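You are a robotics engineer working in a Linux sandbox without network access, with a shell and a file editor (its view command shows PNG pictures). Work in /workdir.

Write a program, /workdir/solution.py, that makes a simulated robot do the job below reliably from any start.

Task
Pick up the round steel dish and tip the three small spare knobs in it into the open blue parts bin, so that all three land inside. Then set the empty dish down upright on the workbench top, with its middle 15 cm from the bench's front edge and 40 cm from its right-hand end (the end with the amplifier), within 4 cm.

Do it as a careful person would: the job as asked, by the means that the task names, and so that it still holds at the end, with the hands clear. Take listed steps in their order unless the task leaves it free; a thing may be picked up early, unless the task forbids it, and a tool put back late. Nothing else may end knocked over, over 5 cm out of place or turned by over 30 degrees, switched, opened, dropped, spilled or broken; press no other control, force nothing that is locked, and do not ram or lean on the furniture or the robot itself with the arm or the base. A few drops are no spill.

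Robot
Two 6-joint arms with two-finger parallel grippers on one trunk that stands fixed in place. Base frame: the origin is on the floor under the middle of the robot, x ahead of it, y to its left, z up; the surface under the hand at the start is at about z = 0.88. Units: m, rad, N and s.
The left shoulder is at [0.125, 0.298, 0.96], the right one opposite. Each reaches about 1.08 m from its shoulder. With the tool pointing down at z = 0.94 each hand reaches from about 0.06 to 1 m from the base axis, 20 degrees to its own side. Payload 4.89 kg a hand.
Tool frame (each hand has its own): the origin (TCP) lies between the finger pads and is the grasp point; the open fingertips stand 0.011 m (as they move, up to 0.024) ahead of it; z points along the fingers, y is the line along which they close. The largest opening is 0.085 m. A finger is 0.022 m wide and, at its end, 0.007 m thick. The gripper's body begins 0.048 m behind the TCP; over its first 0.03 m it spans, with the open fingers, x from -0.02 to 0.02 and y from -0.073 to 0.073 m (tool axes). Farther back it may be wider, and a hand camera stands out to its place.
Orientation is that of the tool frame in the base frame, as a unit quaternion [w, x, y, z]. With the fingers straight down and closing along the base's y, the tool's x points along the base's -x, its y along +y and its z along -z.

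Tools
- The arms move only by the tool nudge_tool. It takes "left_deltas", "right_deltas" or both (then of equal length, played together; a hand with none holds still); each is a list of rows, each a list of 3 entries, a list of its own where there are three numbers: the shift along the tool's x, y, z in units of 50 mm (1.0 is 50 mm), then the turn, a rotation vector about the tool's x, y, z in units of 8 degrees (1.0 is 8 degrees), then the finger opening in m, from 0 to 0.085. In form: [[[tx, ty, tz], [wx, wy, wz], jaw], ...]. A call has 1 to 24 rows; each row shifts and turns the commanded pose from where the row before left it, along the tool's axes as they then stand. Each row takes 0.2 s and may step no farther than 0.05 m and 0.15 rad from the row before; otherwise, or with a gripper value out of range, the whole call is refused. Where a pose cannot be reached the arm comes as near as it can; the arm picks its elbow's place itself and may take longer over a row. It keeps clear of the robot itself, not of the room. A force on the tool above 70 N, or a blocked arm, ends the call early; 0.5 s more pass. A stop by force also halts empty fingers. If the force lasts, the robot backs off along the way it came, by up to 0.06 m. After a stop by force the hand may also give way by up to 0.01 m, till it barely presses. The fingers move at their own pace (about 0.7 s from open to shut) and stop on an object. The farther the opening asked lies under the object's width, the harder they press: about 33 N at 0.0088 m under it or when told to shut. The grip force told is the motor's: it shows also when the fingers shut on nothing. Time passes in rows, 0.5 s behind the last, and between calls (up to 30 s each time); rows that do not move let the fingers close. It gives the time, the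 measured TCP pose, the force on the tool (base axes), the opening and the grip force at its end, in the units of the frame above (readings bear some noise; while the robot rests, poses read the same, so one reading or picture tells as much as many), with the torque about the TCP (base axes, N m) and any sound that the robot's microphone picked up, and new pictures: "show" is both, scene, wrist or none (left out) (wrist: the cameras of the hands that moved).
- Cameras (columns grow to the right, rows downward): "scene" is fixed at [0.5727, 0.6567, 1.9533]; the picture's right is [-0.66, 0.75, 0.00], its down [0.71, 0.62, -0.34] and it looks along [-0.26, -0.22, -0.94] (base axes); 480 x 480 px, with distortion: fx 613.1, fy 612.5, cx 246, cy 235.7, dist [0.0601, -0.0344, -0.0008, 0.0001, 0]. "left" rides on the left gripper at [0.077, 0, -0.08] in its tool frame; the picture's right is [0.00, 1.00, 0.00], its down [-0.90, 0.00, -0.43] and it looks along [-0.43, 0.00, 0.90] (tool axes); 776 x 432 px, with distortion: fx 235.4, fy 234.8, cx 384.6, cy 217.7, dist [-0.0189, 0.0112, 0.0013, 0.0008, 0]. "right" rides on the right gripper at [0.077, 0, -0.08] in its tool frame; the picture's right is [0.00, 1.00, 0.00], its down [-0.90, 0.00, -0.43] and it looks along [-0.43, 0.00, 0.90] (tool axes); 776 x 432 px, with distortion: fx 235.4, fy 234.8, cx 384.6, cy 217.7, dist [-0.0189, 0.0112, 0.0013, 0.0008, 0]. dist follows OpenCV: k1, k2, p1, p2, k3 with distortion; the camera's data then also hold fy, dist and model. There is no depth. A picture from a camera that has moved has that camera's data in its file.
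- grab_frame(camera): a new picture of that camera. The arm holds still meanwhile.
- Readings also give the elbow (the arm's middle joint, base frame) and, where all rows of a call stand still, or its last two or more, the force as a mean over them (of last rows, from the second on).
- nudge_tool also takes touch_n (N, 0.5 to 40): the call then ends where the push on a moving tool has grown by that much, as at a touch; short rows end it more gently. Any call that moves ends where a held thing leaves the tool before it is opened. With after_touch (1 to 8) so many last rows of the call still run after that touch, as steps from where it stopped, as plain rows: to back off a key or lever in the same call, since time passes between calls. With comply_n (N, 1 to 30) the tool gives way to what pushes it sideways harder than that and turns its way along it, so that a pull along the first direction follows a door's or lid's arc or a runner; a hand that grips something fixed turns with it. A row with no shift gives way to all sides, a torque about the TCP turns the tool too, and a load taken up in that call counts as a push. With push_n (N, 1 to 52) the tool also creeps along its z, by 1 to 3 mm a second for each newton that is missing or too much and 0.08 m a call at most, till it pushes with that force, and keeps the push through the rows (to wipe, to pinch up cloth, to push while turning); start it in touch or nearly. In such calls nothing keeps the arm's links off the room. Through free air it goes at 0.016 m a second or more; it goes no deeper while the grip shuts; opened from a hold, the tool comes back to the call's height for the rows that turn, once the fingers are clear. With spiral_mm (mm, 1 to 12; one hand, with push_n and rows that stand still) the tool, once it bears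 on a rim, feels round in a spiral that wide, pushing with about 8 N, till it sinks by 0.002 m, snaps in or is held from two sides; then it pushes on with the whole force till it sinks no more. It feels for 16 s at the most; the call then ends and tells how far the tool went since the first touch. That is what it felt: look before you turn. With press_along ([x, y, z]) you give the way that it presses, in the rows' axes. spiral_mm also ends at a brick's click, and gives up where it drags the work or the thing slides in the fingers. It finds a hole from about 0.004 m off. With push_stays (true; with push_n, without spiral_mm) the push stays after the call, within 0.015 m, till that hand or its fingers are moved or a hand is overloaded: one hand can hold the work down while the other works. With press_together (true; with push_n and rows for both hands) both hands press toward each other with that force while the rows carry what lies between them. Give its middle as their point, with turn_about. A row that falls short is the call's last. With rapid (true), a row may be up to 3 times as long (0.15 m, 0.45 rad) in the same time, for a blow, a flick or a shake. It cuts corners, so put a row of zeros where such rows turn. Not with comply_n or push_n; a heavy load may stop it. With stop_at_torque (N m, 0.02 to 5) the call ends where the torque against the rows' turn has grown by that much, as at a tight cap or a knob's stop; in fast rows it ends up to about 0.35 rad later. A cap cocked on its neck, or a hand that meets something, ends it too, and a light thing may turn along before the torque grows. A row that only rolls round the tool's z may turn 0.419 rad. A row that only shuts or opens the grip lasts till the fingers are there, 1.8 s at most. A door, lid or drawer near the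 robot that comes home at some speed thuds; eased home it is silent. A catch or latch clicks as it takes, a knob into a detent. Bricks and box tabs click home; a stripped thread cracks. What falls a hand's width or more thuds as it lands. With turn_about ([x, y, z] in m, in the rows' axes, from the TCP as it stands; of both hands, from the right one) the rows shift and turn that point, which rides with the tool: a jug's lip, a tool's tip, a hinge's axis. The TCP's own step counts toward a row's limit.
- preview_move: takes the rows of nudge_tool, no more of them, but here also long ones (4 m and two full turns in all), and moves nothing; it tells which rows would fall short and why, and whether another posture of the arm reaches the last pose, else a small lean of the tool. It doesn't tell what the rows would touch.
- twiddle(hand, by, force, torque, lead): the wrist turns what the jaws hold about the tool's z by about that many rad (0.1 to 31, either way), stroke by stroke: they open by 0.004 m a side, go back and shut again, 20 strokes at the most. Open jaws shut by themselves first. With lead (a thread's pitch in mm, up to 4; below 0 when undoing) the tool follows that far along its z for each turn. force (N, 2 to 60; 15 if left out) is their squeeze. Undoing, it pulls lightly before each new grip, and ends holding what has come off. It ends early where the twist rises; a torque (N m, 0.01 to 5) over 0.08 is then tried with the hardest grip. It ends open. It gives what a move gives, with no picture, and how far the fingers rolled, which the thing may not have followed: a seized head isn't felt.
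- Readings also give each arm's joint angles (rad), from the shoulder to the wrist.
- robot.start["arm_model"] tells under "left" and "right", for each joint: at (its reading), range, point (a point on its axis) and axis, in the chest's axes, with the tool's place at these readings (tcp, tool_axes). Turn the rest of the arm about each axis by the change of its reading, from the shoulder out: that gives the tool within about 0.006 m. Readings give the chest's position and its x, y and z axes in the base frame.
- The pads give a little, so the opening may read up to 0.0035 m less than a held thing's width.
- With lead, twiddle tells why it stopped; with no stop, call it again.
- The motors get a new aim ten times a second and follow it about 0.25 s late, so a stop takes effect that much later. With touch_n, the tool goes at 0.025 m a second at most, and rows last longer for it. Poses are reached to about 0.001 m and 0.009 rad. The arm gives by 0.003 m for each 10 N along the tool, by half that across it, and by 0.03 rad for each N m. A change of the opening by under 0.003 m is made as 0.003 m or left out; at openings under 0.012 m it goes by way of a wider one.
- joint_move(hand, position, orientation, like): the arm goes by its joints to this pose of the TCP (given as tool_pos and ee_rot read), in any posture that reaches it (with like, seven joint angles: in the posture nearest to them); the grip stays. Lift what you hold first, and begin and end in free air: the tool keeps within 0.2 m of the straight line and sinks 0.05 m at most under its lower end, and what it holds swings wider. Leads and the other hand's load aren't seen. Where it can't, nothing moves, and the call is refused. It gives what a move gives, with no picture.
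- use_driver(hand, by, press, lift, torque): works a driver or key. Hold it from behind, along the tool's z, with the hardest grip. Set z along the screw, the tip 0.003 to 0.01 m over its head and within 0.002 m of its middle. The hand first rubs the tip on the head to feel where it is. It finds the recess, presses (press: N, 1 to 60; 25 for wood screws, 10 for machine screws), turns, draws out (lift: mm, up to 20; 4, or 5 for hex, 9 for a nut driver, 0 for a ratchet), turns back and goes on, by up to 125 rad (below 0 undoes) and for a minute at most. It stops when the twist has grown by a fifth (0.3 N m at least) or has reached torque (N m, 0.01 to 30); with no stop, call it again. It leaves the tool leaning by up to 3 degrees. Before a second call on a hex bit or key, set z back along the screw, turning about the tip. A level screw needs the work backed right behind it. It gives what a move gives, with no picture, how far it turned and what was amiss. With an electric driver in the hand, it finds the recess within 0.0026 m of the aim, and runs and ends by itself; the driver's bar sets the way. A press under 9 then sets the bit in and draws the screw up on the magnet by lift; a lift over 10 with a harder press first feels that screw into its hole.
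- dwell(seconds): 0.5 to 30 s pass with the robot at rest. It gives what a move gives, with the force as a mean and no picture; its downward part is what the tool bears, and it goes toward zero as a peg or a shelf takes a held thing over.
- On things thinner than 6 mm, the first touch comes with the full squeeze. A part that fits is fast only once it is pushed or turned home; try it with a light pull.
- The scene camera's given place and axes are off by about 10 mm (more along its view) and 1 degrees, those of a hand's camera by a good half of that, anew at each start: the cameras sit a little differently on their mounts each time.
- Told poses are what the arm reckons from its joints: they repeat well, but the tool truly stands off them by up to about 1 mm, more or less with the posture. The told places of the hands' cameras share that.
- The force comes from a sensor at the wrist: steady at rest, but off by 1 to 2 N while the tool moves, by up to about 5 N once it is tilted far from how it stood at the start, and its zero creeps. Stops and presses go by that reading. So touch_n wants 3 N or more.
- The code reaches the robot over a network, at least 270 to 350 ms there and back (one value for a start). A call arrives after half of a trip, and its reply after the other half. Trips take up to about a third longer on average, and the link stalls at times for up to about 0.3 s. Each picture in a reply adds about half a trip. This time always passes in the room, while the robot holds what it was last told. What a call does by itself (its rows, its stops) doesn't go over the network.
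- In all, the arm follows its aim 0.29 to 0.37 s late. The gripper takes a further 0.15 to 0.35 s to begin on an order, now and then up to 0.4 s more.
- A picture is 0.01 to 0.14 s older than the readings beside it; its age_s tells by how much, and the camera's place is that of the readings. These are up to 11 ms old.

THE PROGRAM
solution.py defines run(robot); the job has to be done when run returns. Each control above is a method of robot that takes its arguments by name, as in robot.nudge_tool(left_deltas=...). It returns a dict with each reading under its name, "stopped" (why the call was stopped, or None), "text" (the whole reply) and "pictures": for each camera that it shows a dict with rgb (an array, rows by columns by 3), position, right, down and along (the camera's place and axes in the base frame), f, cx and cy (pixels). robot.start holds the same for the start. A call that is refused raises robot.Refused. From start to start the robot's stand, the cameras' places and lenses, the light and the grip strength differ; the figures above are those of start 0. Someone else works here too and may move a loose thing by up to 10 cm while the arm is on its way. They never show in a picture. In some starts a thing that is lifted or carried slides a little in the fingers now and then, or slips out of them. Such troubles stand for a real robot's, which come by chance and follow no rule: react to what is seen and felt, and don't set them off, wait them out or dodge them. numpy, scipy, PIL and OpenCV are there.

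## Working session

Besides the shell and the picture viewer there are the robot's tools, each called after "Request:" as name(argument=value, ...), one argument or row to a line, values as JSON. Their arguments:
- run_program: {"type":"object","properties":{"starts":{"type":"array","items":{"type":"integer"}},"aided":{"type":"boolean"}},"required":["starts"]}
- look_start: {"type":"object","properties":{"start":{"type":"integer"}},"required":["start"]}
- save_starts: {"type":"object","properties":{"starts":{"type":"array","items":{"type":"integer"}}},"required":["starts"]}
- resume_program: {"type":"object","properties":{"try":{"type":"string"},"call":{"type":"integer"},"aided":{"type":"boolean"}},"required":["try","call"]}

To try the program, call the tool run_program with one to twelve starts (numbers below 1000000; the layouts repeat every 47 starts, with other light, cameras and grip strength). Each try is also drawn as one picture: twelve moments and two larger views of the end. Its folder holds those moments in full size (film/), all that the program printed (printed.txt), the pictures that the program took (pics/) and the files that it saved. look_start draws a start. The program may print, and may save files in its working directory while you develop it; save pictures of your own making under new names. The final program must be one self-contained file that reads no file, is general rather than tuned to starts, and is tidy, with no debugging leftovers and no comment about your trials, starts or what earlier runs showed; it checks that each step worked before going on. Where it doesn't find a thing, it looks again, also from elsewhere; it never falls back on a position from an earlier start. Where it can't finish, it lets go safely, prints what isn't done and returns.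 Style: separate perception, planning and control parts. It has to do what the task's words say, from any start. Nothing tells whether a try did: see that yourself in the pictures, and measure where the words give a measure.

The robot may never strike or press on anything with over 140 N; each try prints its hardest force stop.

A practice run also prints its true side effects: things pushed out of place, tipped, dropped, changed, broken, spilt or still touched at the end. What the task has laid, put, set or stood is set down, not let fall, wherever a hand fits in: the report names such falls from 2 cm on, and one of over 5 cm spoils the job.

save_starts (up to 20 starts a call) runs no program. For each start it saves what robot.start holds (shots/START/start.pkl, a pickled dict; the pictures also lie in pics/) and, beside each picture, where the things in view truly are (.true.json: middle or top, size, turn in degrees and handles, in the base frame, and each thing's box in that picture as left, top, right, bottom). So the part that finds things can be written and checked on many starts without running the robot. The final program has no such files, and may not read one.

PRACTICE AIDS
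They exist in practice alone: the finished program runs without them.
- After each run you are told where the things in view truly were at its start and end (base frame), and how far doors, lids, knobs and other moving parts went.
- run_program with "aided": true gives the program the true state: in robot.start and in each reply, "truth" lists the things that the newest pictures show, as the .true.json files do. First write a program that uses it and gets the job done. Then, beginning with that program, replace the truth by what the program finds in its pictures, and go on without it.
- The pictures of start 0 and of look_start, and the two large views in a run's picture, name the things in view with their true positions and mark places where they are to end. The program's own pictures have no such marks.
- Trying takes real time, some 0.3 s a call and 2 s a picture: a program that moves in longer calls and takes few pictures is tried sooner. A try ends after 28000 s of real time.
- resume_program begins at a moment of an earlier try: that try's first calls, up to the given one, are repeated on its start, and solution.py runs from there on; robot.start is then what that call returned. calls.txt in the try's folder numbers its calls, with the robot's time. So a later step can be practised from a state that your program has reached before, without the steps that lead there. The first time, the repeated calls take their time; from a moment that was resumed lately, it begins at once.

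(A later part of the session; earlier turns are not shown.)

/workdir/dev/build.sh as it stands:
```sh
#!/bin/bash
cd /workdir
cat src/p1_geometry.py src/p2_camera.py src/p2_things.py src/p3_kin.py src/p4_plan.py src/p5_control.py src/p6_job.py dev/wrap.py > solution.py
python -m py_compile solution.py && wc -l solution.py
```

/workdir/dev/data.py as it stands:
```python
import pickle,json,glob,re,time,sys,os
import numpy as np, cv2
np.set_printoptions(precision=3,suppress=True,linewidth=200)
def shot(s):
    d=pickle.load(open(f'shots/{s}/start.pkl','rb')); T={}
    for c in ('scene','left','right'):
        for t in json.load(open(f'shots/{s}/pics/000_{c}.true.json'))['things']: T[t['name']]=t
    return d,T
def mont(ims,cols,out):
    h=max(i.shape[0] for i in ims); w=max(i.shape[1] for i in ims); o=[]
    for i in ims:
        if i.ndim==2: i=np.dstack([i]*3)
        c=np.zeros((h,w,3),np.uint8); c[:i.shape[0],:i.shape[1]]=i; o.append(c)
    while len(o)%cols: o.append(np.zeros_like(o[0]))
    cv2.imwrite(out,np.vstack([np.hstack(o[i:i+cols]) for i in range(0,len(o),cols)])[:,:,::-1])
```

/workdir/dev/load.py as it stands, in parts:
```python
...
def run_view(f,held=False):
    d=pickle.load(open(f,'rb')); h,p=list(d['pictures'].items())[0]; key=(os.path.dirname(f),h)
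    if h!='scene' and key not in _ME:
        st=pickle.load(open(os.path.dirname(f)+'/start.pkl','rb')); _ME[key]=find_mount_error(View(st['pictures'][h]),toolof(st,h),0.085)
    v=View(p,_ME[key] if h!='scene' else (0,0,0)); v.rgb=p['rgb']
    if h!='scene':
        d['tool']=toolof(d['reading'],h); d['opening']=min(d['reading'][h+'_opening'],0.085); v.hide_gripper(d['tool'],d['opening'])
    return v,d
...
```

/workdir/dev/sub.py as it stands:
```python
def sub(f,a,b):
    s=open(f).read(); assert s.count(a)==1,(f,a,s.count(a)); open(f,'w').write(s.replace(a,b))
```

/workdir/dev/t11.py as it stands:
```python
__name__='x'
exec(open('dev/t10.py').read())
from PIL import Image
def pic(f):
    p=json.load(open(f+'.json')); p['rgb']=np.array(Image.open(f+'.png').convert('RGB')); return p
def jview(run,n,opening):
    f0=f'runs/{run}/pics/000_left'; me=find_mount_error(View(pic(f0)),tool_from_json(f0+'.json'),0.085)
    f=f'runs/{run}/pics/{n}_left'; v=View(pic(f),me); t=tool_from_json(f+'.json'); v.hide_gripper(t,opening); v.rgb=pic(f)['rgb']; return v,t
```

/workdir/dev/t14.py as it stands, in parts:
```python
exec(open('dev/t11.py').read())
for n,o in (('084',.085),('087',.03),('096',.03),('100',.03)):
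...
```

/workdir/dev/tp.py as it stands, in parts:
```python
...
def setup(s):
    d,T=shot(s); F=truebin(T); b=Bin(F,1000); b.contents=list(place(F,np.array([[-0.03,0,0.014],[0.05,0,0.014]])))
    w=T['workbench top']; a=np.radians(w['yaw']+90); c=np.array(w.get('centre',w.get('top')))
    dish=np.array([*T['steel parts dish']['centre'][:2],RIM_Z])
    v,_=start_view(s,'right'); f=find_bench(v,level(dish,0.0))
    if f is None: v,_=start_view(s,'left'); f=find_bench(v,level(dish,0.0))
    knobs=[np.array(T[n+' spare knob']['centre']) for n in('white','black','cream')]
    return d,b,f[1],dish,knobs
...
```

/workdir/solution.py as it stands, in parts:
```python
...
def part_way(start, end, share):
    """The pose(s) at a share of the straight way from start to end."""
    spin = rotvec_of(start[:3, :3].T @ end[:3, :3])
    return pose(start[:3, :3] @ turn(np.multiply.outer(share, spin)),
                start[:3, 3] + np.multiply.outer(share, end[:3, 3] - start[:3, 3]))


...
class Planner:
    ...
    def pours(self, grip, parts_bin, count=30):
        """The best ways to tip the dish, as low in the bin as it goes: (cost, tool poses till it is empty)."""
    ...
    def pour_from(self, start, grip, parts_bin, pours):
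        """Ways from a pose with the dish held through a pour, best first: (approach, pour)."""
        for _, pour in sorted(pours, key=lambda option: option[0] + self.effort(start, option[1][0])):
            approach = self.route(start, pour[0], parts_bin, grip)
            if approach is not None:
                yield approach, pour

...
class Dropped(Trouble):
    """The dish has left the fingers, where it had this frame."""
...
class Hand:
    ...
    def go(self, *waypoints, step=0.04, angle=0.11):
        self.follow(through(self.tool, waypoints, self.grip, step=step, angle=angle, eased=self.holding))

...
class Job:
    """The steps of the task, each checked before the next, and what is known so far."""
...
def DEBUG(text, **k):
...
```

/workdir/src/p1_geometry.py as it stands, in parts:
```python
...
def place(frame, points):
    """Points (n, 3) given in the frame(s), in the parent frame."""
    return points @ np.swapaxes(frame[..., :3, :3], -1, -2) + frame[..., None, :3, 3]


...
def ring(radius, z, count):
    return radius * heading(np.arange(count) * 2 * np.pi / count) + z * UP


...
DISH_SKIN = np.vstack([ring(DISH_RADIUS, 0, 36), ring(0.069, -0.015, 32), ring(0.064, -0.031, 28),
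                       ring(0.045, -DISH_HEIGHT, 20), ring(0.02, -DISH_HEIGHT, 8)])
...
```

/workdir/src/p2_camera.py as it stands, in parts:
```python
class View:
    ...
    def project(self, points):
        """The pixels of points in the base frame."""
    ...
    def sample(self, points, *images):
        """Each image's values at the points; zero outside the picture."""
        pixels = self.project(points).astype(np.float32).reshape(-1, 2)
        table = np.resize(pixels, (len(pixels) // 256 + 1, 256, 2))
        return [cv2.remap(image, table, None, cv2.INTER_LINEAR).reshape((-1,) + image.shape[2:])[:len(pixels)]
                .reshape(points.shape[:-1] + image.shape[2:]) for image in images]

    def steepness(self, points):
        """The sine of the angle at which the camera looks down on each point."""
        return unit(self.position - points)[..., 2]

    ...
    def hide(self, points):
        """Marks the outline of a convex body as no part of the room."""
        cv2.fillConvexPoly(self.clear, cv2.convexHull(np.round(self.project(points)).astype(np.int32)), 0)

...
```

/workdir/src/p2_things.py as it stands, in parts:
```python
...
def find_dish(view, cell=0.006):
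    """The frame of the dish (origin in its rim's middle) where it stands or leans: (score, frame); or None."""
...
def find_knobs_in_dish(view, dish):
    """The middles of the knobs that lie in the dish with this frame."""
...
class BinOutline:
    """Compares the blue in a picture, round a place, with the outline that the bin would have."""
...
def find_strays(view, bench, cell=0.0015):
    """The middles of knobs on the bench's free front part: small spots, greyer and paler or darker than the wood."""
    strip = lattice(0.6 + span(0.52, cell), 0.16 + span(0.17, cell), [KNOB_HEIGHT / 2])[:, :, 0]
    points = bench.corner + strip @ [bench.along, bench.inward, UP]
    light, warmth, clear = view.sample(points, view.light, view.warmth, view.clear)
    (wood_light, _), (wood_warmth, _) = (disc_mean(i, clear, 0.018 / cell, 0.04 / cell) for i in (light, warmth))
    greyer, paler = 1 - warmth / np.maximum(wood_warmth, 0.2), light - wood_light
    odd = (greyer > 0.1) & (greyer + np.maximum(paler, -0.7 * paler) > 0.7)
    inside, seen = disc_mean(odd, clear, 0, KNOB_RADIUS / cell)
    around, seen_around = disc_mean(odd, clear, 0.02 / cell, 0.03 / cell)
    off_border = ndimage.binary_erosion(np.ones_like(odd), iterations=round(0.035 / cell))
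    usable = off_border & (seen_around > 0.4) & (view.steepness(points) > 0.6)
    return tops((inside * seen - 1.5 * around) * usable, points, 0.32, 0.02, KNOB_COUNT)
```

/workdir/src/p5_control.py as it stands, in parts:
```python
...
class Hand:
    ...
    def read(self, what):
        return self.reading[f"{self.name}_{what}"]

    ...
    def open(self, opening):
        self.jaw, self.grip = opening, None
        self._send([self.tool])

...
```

Request:
run_program(
  starts=[101,609,1201,1302,1403,1504,1605,1706,1807,1908,2009,2110],
  aided=true,
)

```text
start 101: the program ran to its end; ended at 70 s after 33 calls; force stops 0; side effects: none; picture: runs/021_start101/film.png
truly, at the start (base frame, m): steel parts dish middle [0.735, 0.043, 0.901], turned -135.0 degrees; knob bin middle [0.919, 0.212, 0.942], turned -45.0 degrees; white spare knob middle [0.753, 0.06, 0.901], turned -135.0 degrees; black spare knob middle [0.735, 0.014, 0.901], turned -135.0 degrees; cream spare knob middle [0.707, 0.043, 0.901], turned -135.0 degrees; workbench top top [1.022, -0.088, 0.88], turned -135.0 degrees
truly, at the end (base frame, m): steel parts dish middle [0.575, -0.109, 0.901], turned -141.0 degrees; knob bin middle [0.919, 0.212, 0.942], turned -45.0 degrees; white spare knob middle [0.97, 0.302, 0.895], turned 154.0 degrees; black spare knob middle [0.884, 0.16, 0.891], turned -155.0 degrees; cream spare knob middle [0.869, 0.234, 0.891], turned 140.0 degrees; workbench top top [1.022, -0.088, 0.88], turned -135.0 degrees; gold spare knob middle [0.955, 0.248, 0.891], turned -135.0 degrees; brown spare knob middle [0.9, 0.19, 0.891], turned -134.0 degrees; blue plectrum middle [1.109, 0.177, 0.881], turned -35.0 degrees; red plectrum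 middle [1.138, 0.199, 0.881], turned -105.0 degrees; desoldering wick middle [1.206, 0.228, 0.884], turned -65.0 degrees; green nine-volt battery middle [1.003, -0.044, 0.888], turned -120.0 degrees; battery test key middle [1.115, -0.047, 0.909], slid to -0.0 (shut 0.0, open 0.002); red hookup wire middle [1.282, 0.328, 0.908], turned -135.0 degrees; battery tester middle [1.153, -0.035, 0.893], turned -135.0 degrees
truly, parts that move: battery test key slides from 0 (shut) to 2 (open) mm: -0 at the start, -0 to -0 on the way, -0 at the end; top bench drawer slides from 0 (shut) to 360 (open) mm: 0 at the start, 0 to 0 on the way, 0 at the end; second bench drawer slides from 0 (shut) to 360 (open) mm: 0 at the start, 0 to 0 on the way, 0 at the end
Done: the three knobs are in the bin and the empty dish stands at its place.

start 609: the program ran to its end; ended at 98 s after 53 calls; force stops 0; side effects: none; picture: runs/021_start609/film.png
truly, at the start (base frame, m): steel parts dish middle [0.7, 0.007, 0.901], turned -135.0 degrees; knob bin middle [0.884, 0.177, 0.942], turned -45.0 degrees; white spare knob middle [0.718, 0.025, 0.901], turned -135.0 degrees; black spare knob middle [0.7, -0.021, 0.901], turned -135.0 degrees; cream spare knob middle [0.672, 0.007, 0.901], turned -135.0 degrees; workbench top top [0.986, -0.124, 0.88], turned -135.0 degrees
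truly, at the end (base frame, m): steel parts dish middle [0.548, -0.147, 0.901], turned -140.0 degrees; knob bin middle [0.884, 0.177, 0.942], turned -45.0 degrees; white spare knob middle [0.813, 0.161, 0.891], turned 32.0 degrees; black spare knob middle [0.886, 0.261, 0.895], turned 116.0 degrees; cream spare knob middle [0.858, 0.215, 0.895], turned -38.0 degrees; workbench top top [0.986, -0.124, 0.88], turned -135.0 degrees; brown spare knob middle [0.866, 0.151, 0.891], turned -135.0 degrees; gold spare knob middle [0.919, 0.212, 0.891], turned -135.0 degrees; blue plectrum middle [1.074, 0.141, 0.881], turned -35.0 degrees; red plectrum middle [1.102, 0.164, 0.881], turned -105.0 degrees; green nine-volt battery middle [0.968, -0.079, 0.888], turned -120.0 degrees; desoldering wick middle [1.171, 0.193, 0.884], turned -65.0 degrees; battery tester middle [1.117, -0.07, 0.893], turned -135.0 degrees
truly, parts that move: battery test key slides from 0 (shut) to 2 (open) mm: -0 at the start, -0 to -0 on the way, -0 at the end; second bench drawer slides from 0 (shut) to 360 (open) mm: 0 at the start, 0 to 0 on the way, 0 at the end
Trouble: the dish slipped out of the fingers.
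Done: the three knobs are in the bin and the empty dish stands at its place.

start 1201: the program ran to its end; ended at 64 s after 32 calls; force stops 0; side effects: none; picture: runs/021_start1201/film.png
truly, at the start (base frame, m): steel parts dish middle [0.44, 0.5, 0.901], turned -90.0 degrees; knob bin middle [0.45, 0.75, 0.942], turned 0.0 degrees; white spare knob middle [0.44, 0.525, 0.901], turned -90.0 degrees; black spare knob middle [0.46, 0.48, 0.901], turned -90.0 degrees; cream spare knob middle [0.42, 0.48, 0.901], turned -90.0 degrees; workbench top top [0.735, 0.61, 0.88], turned -90.0 degrees
truly, at the end (base frame, m): steel parts dish middle [0.444, 0.269, 0.901], turned -89.0 degrees; knob bin middle [0.45, 0.75, 0.942], turned 0.0 degrees; white spare knob middle [0.393, 0.669, 0.895], turned -137.0 degrees; black spare knob middle [0.403, 0.845, 0.895], turned 168.0 degrees; cream spare knob middle [0.415, 0.724, 0.891], turned 150.0 degrees; workbench top top [0.735, 0.61, 0.88], turned -90.0 degrees; brown spare knob middle [0.45, 0.72, 0.891], turned -90.0 degrees; gold spare knob middle [0.45, 0.8, 0.891], turned -90.0 degrees; blue plectrum middle [0.61, 0.859, 0.881], turned 10.0 degrees; red plectrum middle [0.614, 0.895, 0.881], turned -60.0 degrees; wire offcut middle [0.682, 0.84, 0.882], turned -50.0 degrees; green nine-volt battery middle [0.691, 0.628, 0.888], turned -75.0 degrees; desoldering wick middle [0.642, 0.964, 0.884], turned -20.0 degrees
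truly, parts that move: battery test key slides from 0 (shut) to 2 (open) mm: -0 at the start, -0 to -0 on the way, -0 at the end
Done: the three knobs are in the bin and the empty dish stands at its place.

start 1302: the program ran to its end; ended at 62 s after 32 calls; force stops 0; side effects: none; picture: runs/021_start1302/film.png
truly, at the start (base frame, m): steel parts dish middle [0.44, 0.5, 0.901], turned -90.0 degrees; knob bin middle [0.45, 0.75, 0.942], turned 0.0 degrees; white spare knob middle [0.44, 0.525, 0.901], turned -90.0 degrees; black spare knob middle [0.46, 0.48, 0.901], turned -90.0 degrees; cream spare knob middle [0.42, 0.48, 0.901], turned -90.0 degrees; workbench top top [0.735, 0.61, 0.88], turned -90.0 degrees
truly, at the end (base frame, m): steel parts dish middle [0.44, 0.275, 0.901], turned -90.0 degrees; knob bin middle [0.45, 0.75, 0.942], turned 0.0 degrees; white spare knob middle [0.433, 0.766, 0.891], turned -144.0 degrees; black spare knob middle [0.395, 0.708, 0.891], turned -54.0 degrees; cream spare knob middle [0.47, 0.79, 0.895], turned 147.0 degrees; workbench top top [0.735, 0.61, 0.88], turned -90.0 degrees; brown spare knob middle [0.45, 0.717, 0.891], turned -89.0 degrees; gold spare knob middle [0.448, 0.801, 0.891], turned -91.0 degrees; blue plectrum middle [0.61, 0.859, 0.881], turned 10.0 degrees; red plectrum middle [0.614, 0.895, 0.881], turned -60.0 degrees; wire offcut middle [0.682, 0.84, 0.882], turned -50.0 degrees; green nine-volt battery middle [0.691, 0.628, 0.888], turned -75.0 degrees; desoldering wick middle [0.642, 0.964, 0.884], turned -20.0 degrees
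truly, parts that move: battery test key slides from 0 (shut) to 2 (open) mm: -0 at the start, -0 to -0 on the way, -0 at the end
Done: the three knobs are in the bin and the empty dish stands at its place.

start 1403: the program ran to its end; ended at 77 s after 34 calls; force stops 0; side effects: none; picture: runs/021_start1403/film.png
truly, at the start (base frame, m): steel parts dish middle [0.7, 0.007, 0.901], turned -135.0 degrees; knob bin middle [0.884, 0.177, 0.942], turned -45.0 degrees; white spare knob middle [0.718, 0.025, 0.901], turned -135.0 degrees; black spare knob middle [0.7, -0.021, 0.901], turned -135.0 degrees; cream spare knob middle [0.672, 0.007, 0.901], turned -135.0 degrees; workbench top top [0.986, -0.124, 0.88], turned -135.0 degrees
truly, at the end (base frame, m): steel parts dish middle [0.544, -0.153, 0.901], turned -133.0 degrees; knob bin middle [0.884, 0.177, 0.942], turned -45.0 degrees; white spare knob middle [0.882, 0.253, 0.891], turned 33.0 degrees; black spare knob middle [0.833, 0.189, 0.891], turned -97.0 degrees; cream spare knob middle [0.858, 0.107, 0.891], turned -52.0 degrees; workbench top top [0.986, -0.124, 0.88], turned -135.0 degrees; gold spare knob middle [0.919, 0.212, 0.891], turned -135.0 degrees; brown spare knob middle [0.863, 0.156, 0.891], turned -135.0 degrees; blue plectrum middle [1.074, 0.141, 0.881], turned -35.0 degrees; red plectrum middle [1.102, 0.164, 0.881], turned -105.0 degrees; wire offcut middle [1.112, 0.077, 0.882], turned -95.0 degrees; desoldering wick middle [1.171, 0.193, 0.884], turned -65.0 degrees; green nine-volt battery middle [0.968, -0.079, 0.888], turned -120.0 degrees; guitar lead plug middle [1.217, 0.135, 0.887], turned -44.0 degrees; red hookup wire middle [1.246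, 0.292, 0.908], turned -135.0 degrees; battery test key middle [1.08, -0.083, 0.909], slid to -0.0 (shut 0.0, open 0.002)
truly, parts that move: battery test key slides from 0 (shut) to 2 (open) mm: -0 at the start, -0 to -0 on the way, -0 at the end; second bench drawer slides from 0 (shut) to 360 (open) mm: 0 at the start, 0 to 0 on the way, 0 at the end
Done: the three knobs are in the bin and the empty dish stands at its place.

start 1504: the program ran to its end; ended at 68 s after 33 calls; force stops 0; side effects: none; picture: runs/021_start1504/film.png
truly, at the start (base frame, m): steel parts dish middle [0.44, 0.45, 0.901], turned -90.0 degrees; knob bin middle [0.45, 0.7, 0.942], turned 0.0 degrees; white spare knob middle [0.44, 0.475, 0.901], turned -90.0 degrees; black spare knob middle [0.46, 0.43, 0.901], turned -90.0 degrees; cream spare knob middle [0.42, 0.43, 0.901], turned -90.0 degrees; workbench top top [0.735, 0.56, 0.88], turned -90.0 degrees
truly, at the end (base frame, m): steel parts dish middle [0.439, 0.228, 0.901], turned -89.0 degrees; knob bin middle [0.45, 0.7, 0.942], turned 0.0 degrees; white spare knob middle [0.415, 0.737, 0.895], turned 40.0 degrees; black spare knob middle [0.457, 0.601, 0.895], turned -75.0 degrees; cream spare knob middle [0.393, 0.68, 0.895], turned 138.0 degrees; workbench top top [0.735, 0.56, 0.88], turned -90.0 degrees; brown spare knob middle [0.45, 0.67, 0.891], turned -90.0 degrees; gold spare knob middle [0.45, 0.75, 0.891], turned -90.0 degrees; blue plectrum middle [0.61, 0.809, 0.881], turned 10.0 degrees; red plectrum middle [0.614, 0.845, 0.881], turned -60.0 degrees; wire offcut middle [0.682, 0.79, 0.882], turned -50.0 degrees; green nine-volt battery middle [0.69, 0.579, 0.888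], turned -75.0 degrees; desoldering wick middle [0.641, 0.914, 0.884], turned -20.0 degrees; battery test key middle [0.772, 0.655, 0.909], slid to -0.0 (shut 0.0, open 0.002)
truly, parts that move: battery test key slides from 0 (shut) to 2 (open) mm: -0 at the start, -0 to -0 on the way, -0 at the end
Done: the three knobs are in the bin and the empty dish stands at its place.

start 1605: the program ran to its end; ended at 114 s after 66 calls; force stops 0; side effects: none; picture: runs/021_start1605/film.png
truly, at the start (base frame, m): steel parts dish middle [0.735, 0.043, 0.901], turned -135.0 degrees; knob bin middle [0.919, 0.212, 0.942], turned -45.0 degrees; white spare knob middle [0.753, 0.06, 0.901], turned -135.0 degrees; black spare knob middle [0.735, 0.014, 0.901], turned -135.0 degrees; cream spare knob middle [0.707, 0.043, 0.901], turned -135.0 degrees; workbench top top [1.022, -0.088, 0.88], turned -135.0 degrees
truly, at the end (base frame, m): steel parts dish middle [0.577, -0.107, 0.901], turned -115.0 degrees; knob bin middle [0.919, 0.212, 0.942], turned -45.0 degrees; white spare knob middle [0.861, 0.228, 0.895], turned 139.0 degrees; black spare knob middle [0.944, 0.309, 0.895], turned -78.0 degrees; cream spare knob middle [0.854, 0.203, 0.891], turned 27.0 degrees; workbench top top [1.022, -0.088, 0.88], turned -135.0 degrees; brown spare knob middle [0.898, 0.191, 0.891], turned -135.0 degrees; gold spare knob middle [0.955, 0.248, 0.891], turned -135.0 degrees; blue plectrum middle [1.109, 0.177, 0.881], turned -35.0 degrees; red plectrum middle [1.138, 0.199, 0.881], turned -105.0 degrees; wire offcut middle [1.147, 0.112, 0.882], turned -95.0 degrees; green nine-volt battery middle [1.003, -0.044, 0.888], turned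 -120.0 degrees; desoldering wick middle [1.206, 0.228, 0.884], turned -65.0 degrees; battery test key middle [1.115, -0.047, 0.909], slid to -0.0 (shut 0.0, open 0.002); guitar lead plug middle [1.252, 0.171, 0.887], turned -44.0 degrees; battery tester middle [1.153, -0.035, 0.893], turned -135.0 degrees
truly, parts that move: battery test key slides from 0 (shut) to 2 (open) mm: -0 at the start, -0 to -0 on the way, -0 at the end; second bench drawer slides from 0 (shut) to 360 (open) mm: 0 at the start, 0 to 0 on the way, 0 at the end
Trouble: the dish slipped out of the fingers.
Done: the three knobs are in the bin and the empty dish stands at its place.

start 1706: the program ran to its end; ended at 71 s after 34 calls; force stops 0; side effects: none; picture: runs/021_start1706/film.png
truly, at the start (base frame, m): steel parts dish middle [0.7, 0.007, 0.901], turned -135.0 degrees; knob bin middle [0.884, 0.177, 0.942], turned -45.0 degrees; white spare knob middle [0.718, 0.025, 0.901], turned -135.0 degrees; black spare knob middle [0.7, -0.021, 0.901], turned -135.0 degrees; cream spare knob middle [0.672, 0.007, 0.901], turned -135.0 degrees; workbench top top [0.986, -0.124, 0.88], turned -135.0 degrees
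truly, at the end (base frame, m): steel parts dish middle [0.538, -0.153, 0.901], turned -135.0 degrees; knob bin middle [0.884, 0.177, 0.942], turned -45.0 degrees; white spare knob middle [0.798, 0.152, 0.895], turned 82.0 degrees; black spare knob middle [0.779, 0.142, 0.895], turned 135.0 degrees; cream spare knob middle [0.829, 0.134, 0.891], turned -165.0 degrees; workbench top top [0.986, -0.124, 0.88], turned -135.0 degrees; gold spare knob middle [0.919, 0.212, 0.891], turned -135.0 degrees; brown spare knob middle [0.863, 0.156, 0.891], turned -135.0 degrees; blue plectrum middle [1.074, 0.141, 0.881], turned -35.0 degrees; red plectrum middle [1.102, 0.164, 0.881], turned -105.0 degrees; wire offcut middle [1.112, 0.077, 0.882], turned -95.0 degrees; desoldering wick middle [1.171, 0.193, 0.884], turned -65.0 degrees; green nine-volt battery middle [0.968, -0.079, 0.888], turned -120.0 degrees; guitar lead plug middle [1.217, 0.135, 0.887], turned -44.0 degrees; red hookup wire middle [1.246, 0.292, 0.908], turned -135.0 degrees
truly, parts that move: second bench drawer slides from 0 (shut) to 360 (open) mm: 0 at the start, 0 to 0 on the way, 0 at the end; battery test key slides from 0 (shut) to 2 (open) mm: -0 at the start, -0 to -0 on the way, -0 at the end
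Done: the three knobs are in the bin and the empty dish stands at its place.

start 1807: the program ran to its end; ended at 230 s after 138 calls; force stops 0; side effects: none; picture: runs/021_start1807/film.png
truly, at the start (base frame, m): steel parts dish middle [0.771, 0.007, 0.901], turned -135.0 degrees; knob bin middle [0.955, 0.177, 0.942], turned -45.0 degrees; white spare knob middle [0.788, 0.025, 0.901], turned -135.0 degrees; black spare knob middle [0.771, -0.021, 0.901], turned -135.0 degrees; cream spare knob middle [0.742, 0.007, 0.901], turned -135.0 degrees; workbench top top [1.057, -0.124, 0.88], turned -135.0 degrees
truly, at the end (base frame, m): steel parts dish middle [0.612, -0.161, 0.901], turned -106.0 degrees; knob bin middle [0.955, 0.177, 0.942], turned -45.0 degrees; white spare knob middle [0.868, 0.151, 0.891], turned 112.0 degrees; black spare knob middle [0.942, 0.186, 0.891], turned -8.0 degrees; cream spare knob middle [0.906, 0.162, 0.891], turned -130.0 degrees; workbench top top [1.057, -0.124, 0.88], turned -135.0 degrees; brown spare knob middle [0.934, 0.154, 0.891], turned -136.0 degrees; gold spare knob middle [0.99, 0.212, 0.891], turned -135.0 degrees; blue plectrum middle [1.145, 0.141, 0.881], turned -35.0 degrees; red plectrum middle [1.173, 0.164, 0.881], turned -105.0 degrees; green nine-volt battery middle [1.039, -0.079, 0.888], turned -120.0 degrees; desoldering wick middle [1.241, 0.193, 0.884], turned -65.0 degrees; battery tester middle [1.188, -0.07, 0.893], turned -135.0 degrees
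truly, parts that move: second bench drawer slides from 0 (shut) to 360 (open) mm: 0 at the start, 0 to 0 on the way, 0 at the end; battery test key slides from 0 (shut) to 2 (open) mm: -0 at the start, -0 to -0 on the way, -0 at the end
Trouble: the dish slipped out of the fingers.
Trouble: the dish slipped out of the fingers.
Trouble: the dish slipped out of the fingers.
Done: the three knobs are in the bin and the empty dish stands at its place.

start 1908: the program ran to its end; ended at 72 s after 34 calls; force stops 0; side effects: none; picture: runs/021_start1908/film.png
truly, at the start (base frame, m): steel parts dish middle [0.735, 0.043, 0.901], turned -135.0 degrees; knob bin middle [0.919, 0.212, 0.942], turned -45.0 degrees; white spare knob middle [0.753, 0.06, 0.901], turned -135.0 degrees; black spare knob middle [0.735, 0.014, 0.901], turned -135.0 degrees; cream spare knob middle [0.707, 0.043, 0.901], turned -135.0 degrees; workbench top top [1.022, -0.088, 0.88], turned -135.0 degrees
truly, at the end (base frame, m): steel parts dish middle [0.582, -0.113, 0.901], turned -134.0 degrees; knob bin middle [0.919, 0.212, 0.942], turned -45.0 degrees; white spare knob middle [0.934, 0.264, 0.891], turned -111.0 degrees; black spare knob middle [0.968, 0.284, 0.891], turned 42.0 degrees; cream spare knob middle [0.874, 0.204, 0.891], turned -6.0 degrees; gold spare knob middle [0.956, 0.247, 0.891], turned -135.0 degrees; brown spare knob middle [0.898, 0.191, 0.891], turned -135.0 degrees; blue plectrum middle [1.109, 0.177, 0.881], turned -35.0 degrees; red plectrum middle [1.138, 0.199, 0.881], turned -105.0 degrees; desoldering wick middle [1.206, 0.228, 0.884], turned -65.0 degrees; green nine-volt battery middle [1.003, -0.044, 0.888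], turned -120.0 degrees; red hookup wire middle [1.282, 0.328, 0.908], turned -135.0 degrees; battery tester middle [1.153, -0.035, 0.893], turned -135.0 degrees
truly, parts that move: second bench drawer slides from 0 (shut) to 360 (open) mm: 0 at the start, 0 to 0 on the way, 0 at the end; battery test key slides from 0 (shut) to 2 (open) mm: -0 at the start, -0 to -0 on the way, -0 at the end
Done: the three knobs are in the bin and the empty dish stands at its place.

start 2009: the program ran to its end; ended at 132 s after 73 calls; force stops 0; side effects: none; picture: runs/021_start2009/film.png
truly, at the start (base frame, m): steel parts dish middle [0.44, 0.5, 0.901], turned -90.0 degrees; knob bin middle [0.45, 0.75, 0.942], turned 0.0 degrees; white spare knob middle [0.44, 0.525, 0.901], turned -90.0 degrees; black spare knob middle [0.46, 0.48, 0.901], turned -90.0 degrees; cream spare knob middle [0.42, 0.48, 0.901], turned -90.0 degrees; workbench top top [0.735, 0.61, 0.88], turned -90.0 degrees
truly, at the end (base frame, m): steel parts dish middle [0.439, 0.278, 0.901], turned -89.0 degrees; knob bin middle [0.45, 0.75, 0.942], turned 0.0 degrees; white spare knob middle [0.505, 0.656, 0.895], turned -167.0 degrees; black spare knob middle [0.499, 0.708, 0.891], turned -145.0 degrees; cream spare knob middle [0.4, 0.813, 0.891], turned 120.0 degrees; workbench top top [0.735, 0.61, 0.88], turned -90.0 degrees; brown spare knob middle [0.45, 0.72, 0.891], turned -90.0 degrees; gold spare knob middle [0.45, 0.8, 0.891], turned -90.0 degrees; blue plectrum middle [0.61, 0.859, 0.881], turned 10.0 degrees; red plectrum middle [0.614, 0.895, 0.881], turned -60.0 degrees; wire offcut middle [0.682, 0.84, 0.882], turned -50.0 degrees; green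 nine-volt battery middle [0.691, 0.628, 0.888], turned -75.0 degrees; desoldering wick middle [0.642, 0.964, 0.884], turned -20.0 degrees
truly, parts that move: battery test key slides from 0 (shut) to 2 (open) mm: -0 at the start, -0 to -0 on the way, -0 at the end
Trouble: the dish has slid 10 mm in the fingers.
Trouble: the dish has slid 16 mm in the fingers.
Done: the three knobs are in the bin and the empty dish stands at its place.

start 2110: the program ran to its end; ended at 73 s after 34 calls; force stops 0; side effects: none; picture: runs/021_start2110/film.png
truly, at the start (base frame, m): steel parts dish middle [0.7, 0.007, 0.901], turned -135.0 degrees; knob bin middle [0.884, 0.177, 0.942], turned -45.0 degrees; white spare knob middle [0.718, 0.025, 0.901], turned -135.0 degrees; black spare knob middle [0.7, -0.021, 0.901], turned -135.0 degrees; cream spare knob middle [0.672, 0.007, 0.901], turned -135.0 degrees; workbench top top [0.986, -0.124, 0.88], turned -135.0 degrees
truly, at the end (base frame, m): steel parts dish middle [0.546, -0.147, 0.901], turned -134.0 degrees; knob bin middle [0.884, 0.177, 0.942], turned -45.0 degrees; white spare knob middle [0.837, 0.163, 0.895], turned -29.0 degrees; black spare knob middle [0.851, 0.109, 0.895], turned -58.0 degrees; cream spare knob middle [0.893, 0.268, 0.895], turned -106.0 degrees; workbench top top [0.986, -0.124, 0.88], turned -135.0 degrees; gold spare knob middle [0.919, 0.212, 0.891], turned -135.0 degrees; brown spare knob middle [0.864, 0.155, 0.891], turned -135.0 degrees; blue plectrum middle [1.074, 0.141, 0.881], turned -35.0 degrees; red plectrum middle [1.102, 0.164, 0.881], turned -105.0 degrees; wire offcut middle [1.112, 0.077, 0.882], turned -95.0 degrees; desoldering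 wick middle [1.171, 0.193, 0.884], turned -65.0 degrees; green nine-volt battery middle [0.968, -0.079, 0.888], turned -120.0 degrees; guitar lead plug middle [1.217, 0.135, 0.887], turned -44.0 degrees; red hookup wire middle [1.246, 0.292, 0.908], turned -135.0 degrees; battery test key middle [1.08, -0.083, 0.909], slid to -0.0 (shut 0.0, open 0.002)
truly, parts that move: battery test key slides from 0 (shut) to 2 (open) mm: -0 at the start, -0 to -0 on the way, -0 at the end; second bench drawer slides from 0 (shut) to 360 (open) mm: 0 at the start, 0 to 0 on the way, 0 at the end
Done: the three knobs are in the bin and the empty dish stands at its place.
```

```bash
cd /workdir; cat dev/moved.py; cut -c1-150 runs/021_start1807/log.txt; cut -c1-150 runs/021_start1605/log.txt
```

```text
_pick = Job.pick_up
def _moved(self):
    if getattr(self, 'faked', False): return _pick(self)
    self.faked = True
    rng = np.random.default_rng(int(abs(self.robot.start['pictures']['scene']['position'][0]) * 1e6))
    mode = 'ABC'[rng.integers(3)]
    while True:
        sh = rng.uniform(0.06, 0.1) * heading(rng.uniform(0, 7))
        dish = self.dish_place + sh * (mode == 'A'); F = shifted(self.bin.frame, sh * (mode != 'A'))
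        l = place(np.linalg.inv(F), dish[None])[0]
        if np.hypot(max(abs(l[0]) - 0.1175, 0), max(abs(l[1]) - 0.075, 0)) > 0.09 and self.bench.measure(dish)[1] > 0.08 and self.bench.measure(F[:3, 3])[1] > 0.08: break
    DEBUG(f"FAKE {mode} along {sh @ self.bench.along:.3f} inward {sh @ self.bench.inward:.3f}")
    def fake_bin():
        self.bin.frame = F; self.bin.contents = [c + sh for c in self.bin.contents]; self.pours = None
    if mode == 'A': self.dish = shifted(self.dish, sh); self.knobs = [k + sh for k in self.knobs]
    if mode == 'B': fake_bin()
    _pick(self)
    if mode == 'C': fake_bin()
Job.pick_up = _moved
t10 bin 0.97 lead 1227 err [ 0. -3.] 0 [[49.0, -1.0], [-30.0, -1.0]]
t20 dish 0.78 knobs 3 lean 0 err [-2. -0.]
t20 check_bin overlap 0.97 sight 0.82 shift 0.006
t29 held slip [-0. -0. -1.] [-0. -0. -0.] true [-1.  0.  0.] o 4.8 F 27
t33 stopped stopped in row 7 (left hand): the held thing left the tool; the commanded pose is now the   at [ 0.723 -0.048  1.086] open 0.0
t42 bin 0.96 lead 1383 err [ 0. -2.] 0 [[51.0, 0.0], [-28.0, 0.0]]
t46 dish 0.76 knobs 2 lean 0 err [ 2. -0.]
t49 strays []
t52 strays []
t56 strays [[1.14, 0.15, 0.887]]
t64 dish 0.73 knobs 3 lean 0 err [-2. -0.]
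t64 check_bin overlap 0.97 sight 0.84 shift 0.008
t74 held slip [ 2.  0. -0.] [-0.  0. -5.] true [ 1. -0.  1.] o 2.9 F 24
t76 hover slip [ 1. -0.  1.] [ 0.  0. -4.] true [ 1. -1.  1.] o 2.9 F 25
t82 stopped stopped in row 8 (left hand): the force on the tool changed by as much as was asked; the c  at [ 0.71  -0.078  0.922] open 0.0029
t82 down -0.0004 slip [ 1. -0.  1.] [ 0.  0. -2.] true [ 1. -0.  1.] o 2.9 F 25
t86 dish 0.75 knobs 2 lean 0 err [-2. -1.]
t94 strays []
t97 strays []
t101 strays []
t104 strays []
t109 strays []
t112 strays []
t119 dish 0.74 knobs 2 lean 0 err [-2. -0.]
t119 check_bin overlap 0.97 sight 0.77 shift 0.004
t129 held slip [ 1. -0. -0.] [ 0.  0. -2.] true [ 0. -0.  1.] o 2.9 F 24
t136 stage slip [ 0. -2.  1.] [ 0.  0. -6.] true [1. 0. 4.] o 2.9 F 25 lip [-30.  20.  40.] psi 90 phi -150
t136 check_bin overlap 0.86 sight 0.21 shift 0.007
t150 poured, knobs 0 slip [ 1. -4.  1.] [ 1.  0. -8.] true [ 2. -0.  5.] o 2.9 F 25 wh [-80, 43, 11] 180 112.0 bl [-3, 16, 11] 180 -8.0 cr [-45, 24, 1
t155 stopped stopped in row 14 (left hand): the held thing left the tool; the commanded pose is now the  at [ 0.75  -0.077  0.979] open 0.0
t165 bin 0.94 lead 1541 err [ 0. -4.] 0 [[51.0, -1.0], [-80.0, 45.0], [-43.0, 23.0], [-2.0, 15.0], [-28.0, -2.0]]
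t169 dish 0.76 knobs 0 lean 0 err [ 1. -3.]
t172 dish 0.75 knobs 0 lean 0 err [ 0. -2.]
t172 check_bin overlap 0.98 sight 0.80 shift 0.009
t182 held slip [-1. -1. -3.] [ 0. -0. -5.] true [3. 0. 1.] o 4.5 F 26
t185 stopped stopped in row 8 (left hand): the held thing left the tool; the commanded pose is now the   at [ 0.587 -0.155  0.955] open 0.0
t195 bin 0.93 lead 1708 err [ 1. -4.] 0 [[49.0, 0.0], [-44.0, 24.0], [-1.0, 17.0], [-81.0, 45.0], [-30.0, -2.0]]
t199 dish 0.77 knobs 0 lean 0 err [-1. -5.]
t203 dish 0.65 knobs 0 lean 0 err [-1. -3.]
t203 check_bin overlap 0.98 sight 0.86 shift 0.015
t212 held slip [-1. -1. -2.] [ 0. -0. -4.] true [1. 0. 1.] o 4.8 F 27
t215 hover slip [-1. -2. -2.] [ 0. -0. -6.] true [ 2. -0.  1.] o 4.8 F 27
t220 stopped stopped in row 9 (left hand): the force on the tool changed by as much as was asked; the c  at [ 0.541 -0.163  0.922] open 0.0048
t220 down -0.0023 slip [-2. -2. -2.] [ 0. -0. -6.] true [ 1. -1.  0.] o 4.8 F 27
t224 dish 0.62 knobs 0 lean 0 err [-1. -4.]
t230 count 5 of 5 wh [-80, 43, 11] 180 112.0 bl [-3, 16, 11] 180 -8.0 cr [-45, 24, 11] 0 -130.0 br [-31, -1, 11] 0 -136.0 go [49, 0, 11] 0 -135.0
t10 bin 0.96 lead 1319 err [1. 0.] 1 [[49.0, -2.0], [-30.0, 0.0]]
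t19 dish 0.78 knobs 3 lean 0 err [-1. -0.]
t19 check_bin overlap 0.97 sight 0.99 shift 0.005
t28 held slip [1. 0. 2.] [-0.  0. -3.] true [ 1. -0. -1.] o 2.8 F 19
t35 stage slip [ 1. -0.  2.] [ 0.  0. -3.] true [ 1. -1. -0.] o 2.8 F 20 lip [-20.  20.  40.] psi 90 phi -150
t35 check_bin overlap 0.96 sight 0.31 shift 0.004
t47 poured, knobs 0 slip [ 0. -5.  2.] [ 0.  0. -5.] true [ 5. -1.  4.] o 2.8 F 19 wh [-30, 52, 15] 99 139.0 bl [86, 51, 15] 99 -78.0 cr [-52, 40, 11]
t54 hover slip [ 1. -5.  2.] [  1.   0. -11.] true [ 6. -2.  7.] o 2.8 F 20
t58 stopped stopped in row 5 (left hand): the force on the tool changed by as much as was asked; the c  at [ 0.55  -0.178  0.946] open 0.0
t68 bin 0.96 lead 1519 err [2. 0.] 0 [[-52.0, 40.0], [49.0, -0.0], [-30.0, -0.0], [86.0, 55.0], [-31.0, 51.0]]
t73 dish 0.68 knobs 0 lean 0 err [ 3. -3.]
t76 dish 0.66 knobs 0 lean 0 err [0. 1.]
t76 check_bin overlap 0.97 sight 1.00 shift 0.016
t80 stopped stopped in row 7 (left hand): the force on the tool changed by as much as was asked; the c  at [ 0.5   -0.103  0.935] open 0.0299
t85 dish 0.71 knobs 1 lean 0 err [ 3. -0.]
t89 dish 0.67 knobs 0 lean 0 err [1. 0.]
t89 check_bin overlap 0.97 sight 0.74 shift 0.024
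t97 held slip [ 0. -0.  1.] [ 0. -0.  3.] true [-1. -0.  0.] o 4.8 F 22
t100 hover slip [ 0. -0.  2.] [ 0. -0.  1.] true [-1.  0.  0.] o 4.8 F 22
t104 stopped stopped in row 8 (left hand): the force on the tool changed by as much as was asked; the c  at [ 0.506 -0.119  0.92 ] open 0.0048
t104 down 0.0012 slip [ 0. -1.  1.] [-0. -0.  1.] true [-1.  0. -0.] o 4.8 F 22
t108 dish 0.62 knobs 1 lean 0 err [1. 1.]
t113 count 5 of 5 wh [-30, 52, 15] 99 139.0 bl [86, 51, 15] 99 -78.0 cr [-52, 40, 11] 0 27.0 br [-30, 0, 11] 0 -135.0 go [51, 0, 11] 0 -135.0
```

```bash
cd /workdir; cat > dev/t15.py <<'E'
exec(open('dev/load.py').read())
for run in sys.argv[1:]:
  for f in sorted(glob.glob(f'runs/{run}/[0-9]*.pkl')):
    d=pickle.load(open(f,'rb')); T=d['TR']['steel parts dish']; print(os.path.basename(f),round(d['reading']['time_s']),list(d['pictures']),T['centre'],T['yaw'],np.array(d['reading']['left_tool_pos']),d['reading']['left_opening'])
E
python dev/t15.py 021_start1605; python dev/t15.py 021_start1807 | head -16
```

```text
00.pkl 10 ['left'] [0.735, 0.043, 0.901] -135.0 [0.933 0.272 1.163] 0.0851
01.pkl 19 ['left'] [0.735, 0.043, 0.901] -135.0 [ 0.683 -0.043  1.004] 0.0297
02.pkl 28 ['left'] [0.732, 0.042, 0.931] -133.0 [ 0.697 -0.02   0.95 ] 0.0028
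03.pkl 35 ['left'] [0.913, 0.19, 1.075] -97.0 [0.911 0.142 1.13 ] 0.0028
04.pkl 47 ['left'] [0.914, 0.186, 1.07] -97.0 [0.913 0.141 1.131] 0.0028
05.pkl 54 ['left'] [0.576, -0.108, 0.929] -125.0 [ 0.551 -0.176  0.956] 0.0028
06.pkl 62 ['left'] [0.577, -0.104, 0.901] -125.0 [ 0.55  -0.177  0.985] 0.0851
07.pkl 68 ['left'] [0.577, -0.104, 0.901] -125.0 [0.931 0.268 1.164] 0.0851
08.pkl 73 ['left'] [0.577, -0.104, 0.901] -125.0 [ 0.614 -0.051  1.173] 0.0851
09.pkl 76 ['left'] [0.577, -0.104, 0.901] -125.0 [ 0.477 -0.106  1.005] 0.0299
10.pkl 85 ['left'] [0.583, -0.164, 0.901] -124.0 [ 0.616 -0.048  1.173] 0.0299
11.pkl 89 ['left'] [0.583, -0.164, 0.901] -124.0 [ 0.484 -0.165  1.004] 0.0299
12.pkl 97 ['left'] [0.584, -0.163, 0.931] -123.0 [ 0.512 -0.164  0.95 ] 0.0048
13.pkl 100 ['left'] [0.578, -0.107, 0.929] -115.0 [ 0.507 -0.119  0.948] 0.0048
14.pkl 104 ['left'] [0.577, -0.107, 0.901] -115.0 [ 0.506 -0.119  0.92 ] 0.0048
15.pkl 108 ['left'] [0.577, -0.107, 0.901] -115.0 [ 0.476 -0.124  1.004] 0.0299
16.pkl 113 ['left'] [0.577, -0.107, 0.901] -115.0 [0.881 0.245 1.089] 0.0851
00.pkl 10 ['left'] [0.771, 0.007, 0.901] -135.0 [0.948 0.226 1.164] 0.0851
01.pkl 20 ['left'] [0.771, 0.007, 0.901] -135.0 [ 0.705 -0.084  1.004] 0.0301
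02.pkl 29 ['left'] [0.77, 0.006, 0.93] -136.0 [ 0.722 -0.048  0.95 ] 0.0048
03.pkl 36 ['left'] [0.737, -0.011, 0.901] -120.0 [ 0.722 -0.048  1.12 ] 0.0851
04.pkl 42 ['left'] [0.737, -0.011, 0.901] -120.0 [0.931 0.14  1.157] 0.0851
05.pkl 46 ['left'] [0.737, -0.011, 0.901] -120.0 [ 0.72  -0.029  1.167] 0.0851
06.pkl 49 ['left'] [0.737, -0.011, 0.901] -120.0 [0.728 0.016 1.164] 0.0851
07.pkl 52 ['left'] [0.737, -0.011, 0.901] -120.0 [ 0.662 -0.081  1.158] 0.0851
08.pkl 56 ['left'] [0.737, -0.011, 0.901] -120.0 [0.932 0.139 1.157] 0.0851
09.pkl 64 ['left'] [0.737, -0.011, 0.901] -120.0 [ 0.672 -0.089  1.004] 0.0304
10.pkl 74 ['left'] [0.733, -0.01, 0.929] -117.0 [ 0.688 -0.066  0.949] 0.0029
11.pkl 76 ['left'] [0.754, -0.024, 0.934] -118.0 [ 0.709 -0.079  0.956] 0.0029
12.pkl 82 ['left'] [0.756, -0.023, 0.901] -118.0 [ 0.71  -0.078  0.922] 0.0029
13.pkl 86 ['left'] [0.756, -0.023, 0.901] -118.0 [ 0.69  -0.1    1.006] 0.0301
14.pkl 94 ['left'] [0.756, -0.023, 0.901] -118.0 [0.778 0.024 1.162] 0.0851
15.pkl 97 ['left'] [0.756, -0.023, 0.901] -118.0 [ 0.671 -0.048  1.167] 0.0851
```

```bash
cd /workdir; cat > dev/t16.py <<'E'
exec(open('dev/t11.py').read())
rows={}
for f in sorted(glob.glob('runs/0[12][0-9]_*/[0-9]*.pkl')):
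    if int(f[5:8])<12: continue
    d=pickle.load(open(f,'rb'))
    if 'left' not in d['pictures'] or d['reading']['left_opening']<0.02: continue
    here={t['name']:t for t in d.get('truth',[])}
    names=[n for n,t in here.items() if ('knob' in n and 'bin' not in n and t['centre'][2]<0.894 and 'knob bin' in d['TR'] and np.linalg.norm(np.subtract(t['centre'],d['TR']['knob bin']['centre'])[:2])>0.15) or (n in('blue plectrum','desoldering wick','green nine-volt battery') and hash(f)%6==0)]
    if not names: continue
    try: v,_=run_view(f)
    except Exception as e: continue
    for n in names:
        c=np.array(here[n]['centre']); 
        if v.steepness(c[None])[0]<0.6: continue
        P=c+np.vstack([ring(0.002,0,4),ring(0.005,0,8)]); col,cl=v.sample(P,v.colour,v.clear)
        W,cw=v.sample(c+ring(0.03,0,24),v.colour,v.clear)
        if cl.min()<1 or cw.min()<1: continue
        col=col.mean(0); W=np.median(W,0)
        rows.setdefault(n,[]).append([col[0]-col[2],col[1]-col[0],W[0]-W[2],col.mean()])
for n,r in rows.items():
    r=np.array(r); print(n,len(r),'warmth',np.percentile(r[:,0],[0,5,50,95,100]),'g-r',np.percentile(r[:,1],[0,50,100]),'wood',np.percentile(r[:,2],[0,50,100]))
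E
python dev/t16.py
```

```text
blue plectrum 41 warmth [-0.787 -0.74  -0.612 -0.029 -0.009] g-r [-0.063  0.207  0.312] wood [0.438 0.588 0.754]
desoldering wick 19 warmth [-0.034 -0.03   0.145  0.474  0.532] g-r [-0.204  0.1    0.193] wood [0.431 0.593 0.685]
green nine-volt battery 45 warmth [-0.52  -0.455 -0.167 -0.034 -0.017] g-r [0.137 0.368 0.779] wood [0.396 0.616 0.787]
white spare knob 72 warmth [-0.016 -0.     0.062  0.236  0.45 ] g-r [-0.21  -0.022  0.012] wood [0.162 0.647 0.871]
cream spare knob 75 warmth [0.016 0.051 0.256 0.477 0.652] g-r [-0.237 -0.061  0.001] wood [0.329 0.628 0.797]
black spare knob 330 warmth [-1.086 -0.034  0.269  0.582  0.752] g-r [-0.346 -0.129  0.464] wood [-0.976  0.553  0.809]
```

```bash
cd /workdir; python - <<'E'
exec(open('dev/sub.py').read())
sub('src/p2_things.py',"odd = (greyer > 0.1) & (greyer + np.maximum(paler, -0.7 * paler) > 0.7)","odd = (greyer > 0.1) & (warmth > -0.2) & (greyer + np.maximum(paler, -0.7 * paler) > 0.7)")
sub('src/p2_things.py','''"""The middles of knobs on the bench's free front part: small spots, greyer and paler or darker than the wood."""''','''"""The middles of knobs on the bench's free front part: small grey spots, paler or darker than the wood."""''')
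E
cat > dev/t17.py <<'E'
exec(open('dev/t11.py').read())
ims=[]
d0,b,bench,dish,knobs=setup(1)
for n in ('05','06','07','08','13','14'):
    v,d=run_view(f'runs/021_start1807/{n}.pkl'); f=find_dish(v); K=find_knobs_in_dish(v,f[1]) if f else []
    T=d['TR']; c=np.array(T['steel parts dish']['centre']); u=v.project(c).round().astype(int)
    im=v.rgb.copy()
    for k in K: cv2.circle(im,tuple(v.project(k).round().astype(int).tolist()),2,(255,0,0),-1)
    im=np.pad(im,((100,100),(100,100),(0,0)))[u[1]:u[1]+200,u[0]:u[0]+200]; ims.append(cv2.resize(im,None,fx=1.6,fy=1.6))
    if f: v.hide(place(f[1],1.05*DISH_SKIN))
    v.hide(place(b.frame,1.06*BinOutline.FACES.reshape(-1,3)))
    print(n,len(K),[T[x+' spare knob']['tilt'] for x in('white','black','cream')],find_strays(v,bench))
mont(ims,3,'dev/a.png')
d0,b,bench,dish,knobs=setup(2)
v,t=jview('020_start101','029',0.085); f=find_dish(v); v.hide(place(f[1],1.05*DISH_SKIN)); print(find_strays(v,bench))
E
python dev/t17.py
```

```text
05 2 [43, 0, 0] []
06 2 [43, 0, 0] []
07 2 [43, 0, 0] []
08 2 [43, 0, 0] []
13 2 [37, 0, 0] []
14 2 [37, 0, 0] []
[array([ 0.658, -0.2  ,  0.887]), array([ 0.765, -0.061,  0.887])]
```

View /workdir/dev/a.png

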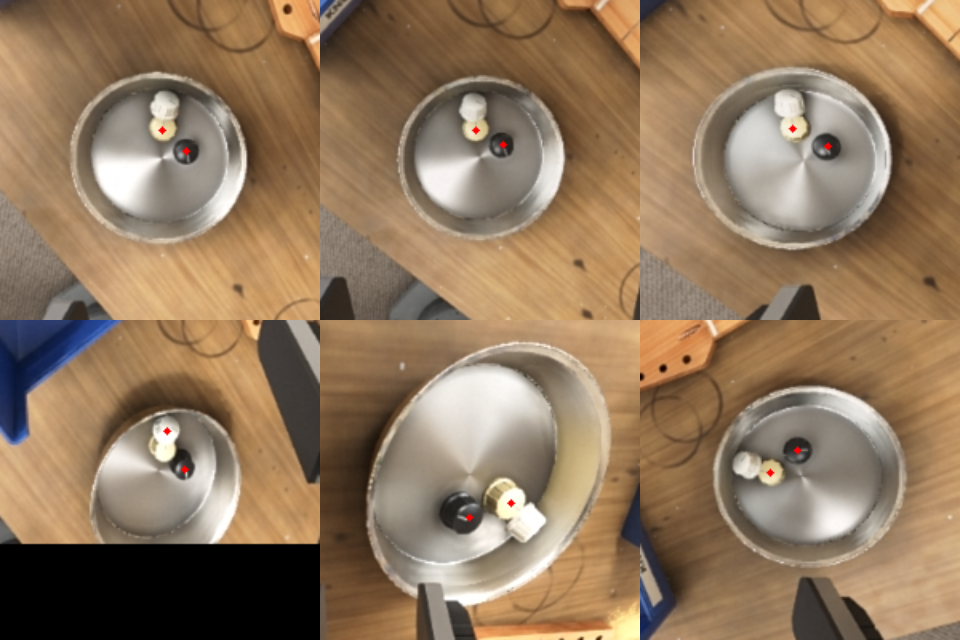

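```bash
cd /workdir; cat dev/spill.py; cat > dev/drop.py <<'E'


_reach = Job.reach_over_bin
def _drop(self):
    if getattr(self, 'faked', False): return _reach(self)
    self.faked = True
    rng = np.random.default_rng(int(abs(self.robot.start['pictures']['scene']['position'][0]) * 1e6))
    grip = self.hand.grip
    approach, tipping = next(self.planner.pour_from(self.hand.tool, grip, self.bin, self.planner.pours(grip, self.bin)))
    gi = np.linalg.inv(grip); share = rng.uniform(0.15, 0.6)
    self.hand.go(approach[0], part_way(approach[0] @ gi, approach[-1] @ gi, share) @ grip, step=0.035)
    D = np.linalg.inv(self.bin.frame) @ self.hand.held
    DEBUG(f"FAKE drop share {share:.2f} dish in bin frame {D[:3, 3]} tilt {np.degrees(np.arccos(D[2, 2])):.0f}")
    frame = self.hand.held; self.hand.open(0.03)
    raise Dropped(frame)
Job.reach_over_bin = _drop
E
bash dev/build.sh; cat dev/drop.py >> solution.py
```

```text
_tip = Job.tip_out
def _spill(self):
    if getattr(self, 'spilt', False): return _tip(self)
    self.spilt = True
    rng = np.random.default_rng(int(abs(self.robot.start['left_tool_pos'][0]) * 1e4))
    G = self.hand.grip; D = self.hand.tool @ np.linalg.inv(G)
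    self.hand.go(shifted(D, 0.1 * UP) @ G)
    ways = []
    for lip in [180, 150, -150, 120, -120, 90, -90]:
        for yaw in range(0, 360, 15):
            S = level(self.bench.spot(0.42, 0.17) + 0.05 * UP, np.radians(yaw))
            way = self.planner._tipped(S[None], np.radians([40, 60, 75, 88, 100]))[0] @ level(np.zeros(3), -np.radians(lip)) @ G
            c = self.planner.cost(way, self.bin) + self.planner.effort(self.hand.tool, way[0]) + rng.uniform(0, 1) - 1.5 * S[:3, 0] @ self.bench.inward
            if np.isfinite(c): ways.append((c, way))
    ap, way = next(self.planner.pour_from(self.hand.tool, G, self.bin, ways))
    self.hand.go(*ap)
    self.hand.follow(through(self.hand.tool, [*way, *way[::-1]], step=0.015, angle=0.07))
    self.hand.go(shifted(D, 0.1 * UP) @ G, D @ G)
    self.hand.open(0.03)
    raise Dropped(D)
Job.tip_out = _spill
1466 solution.py
```

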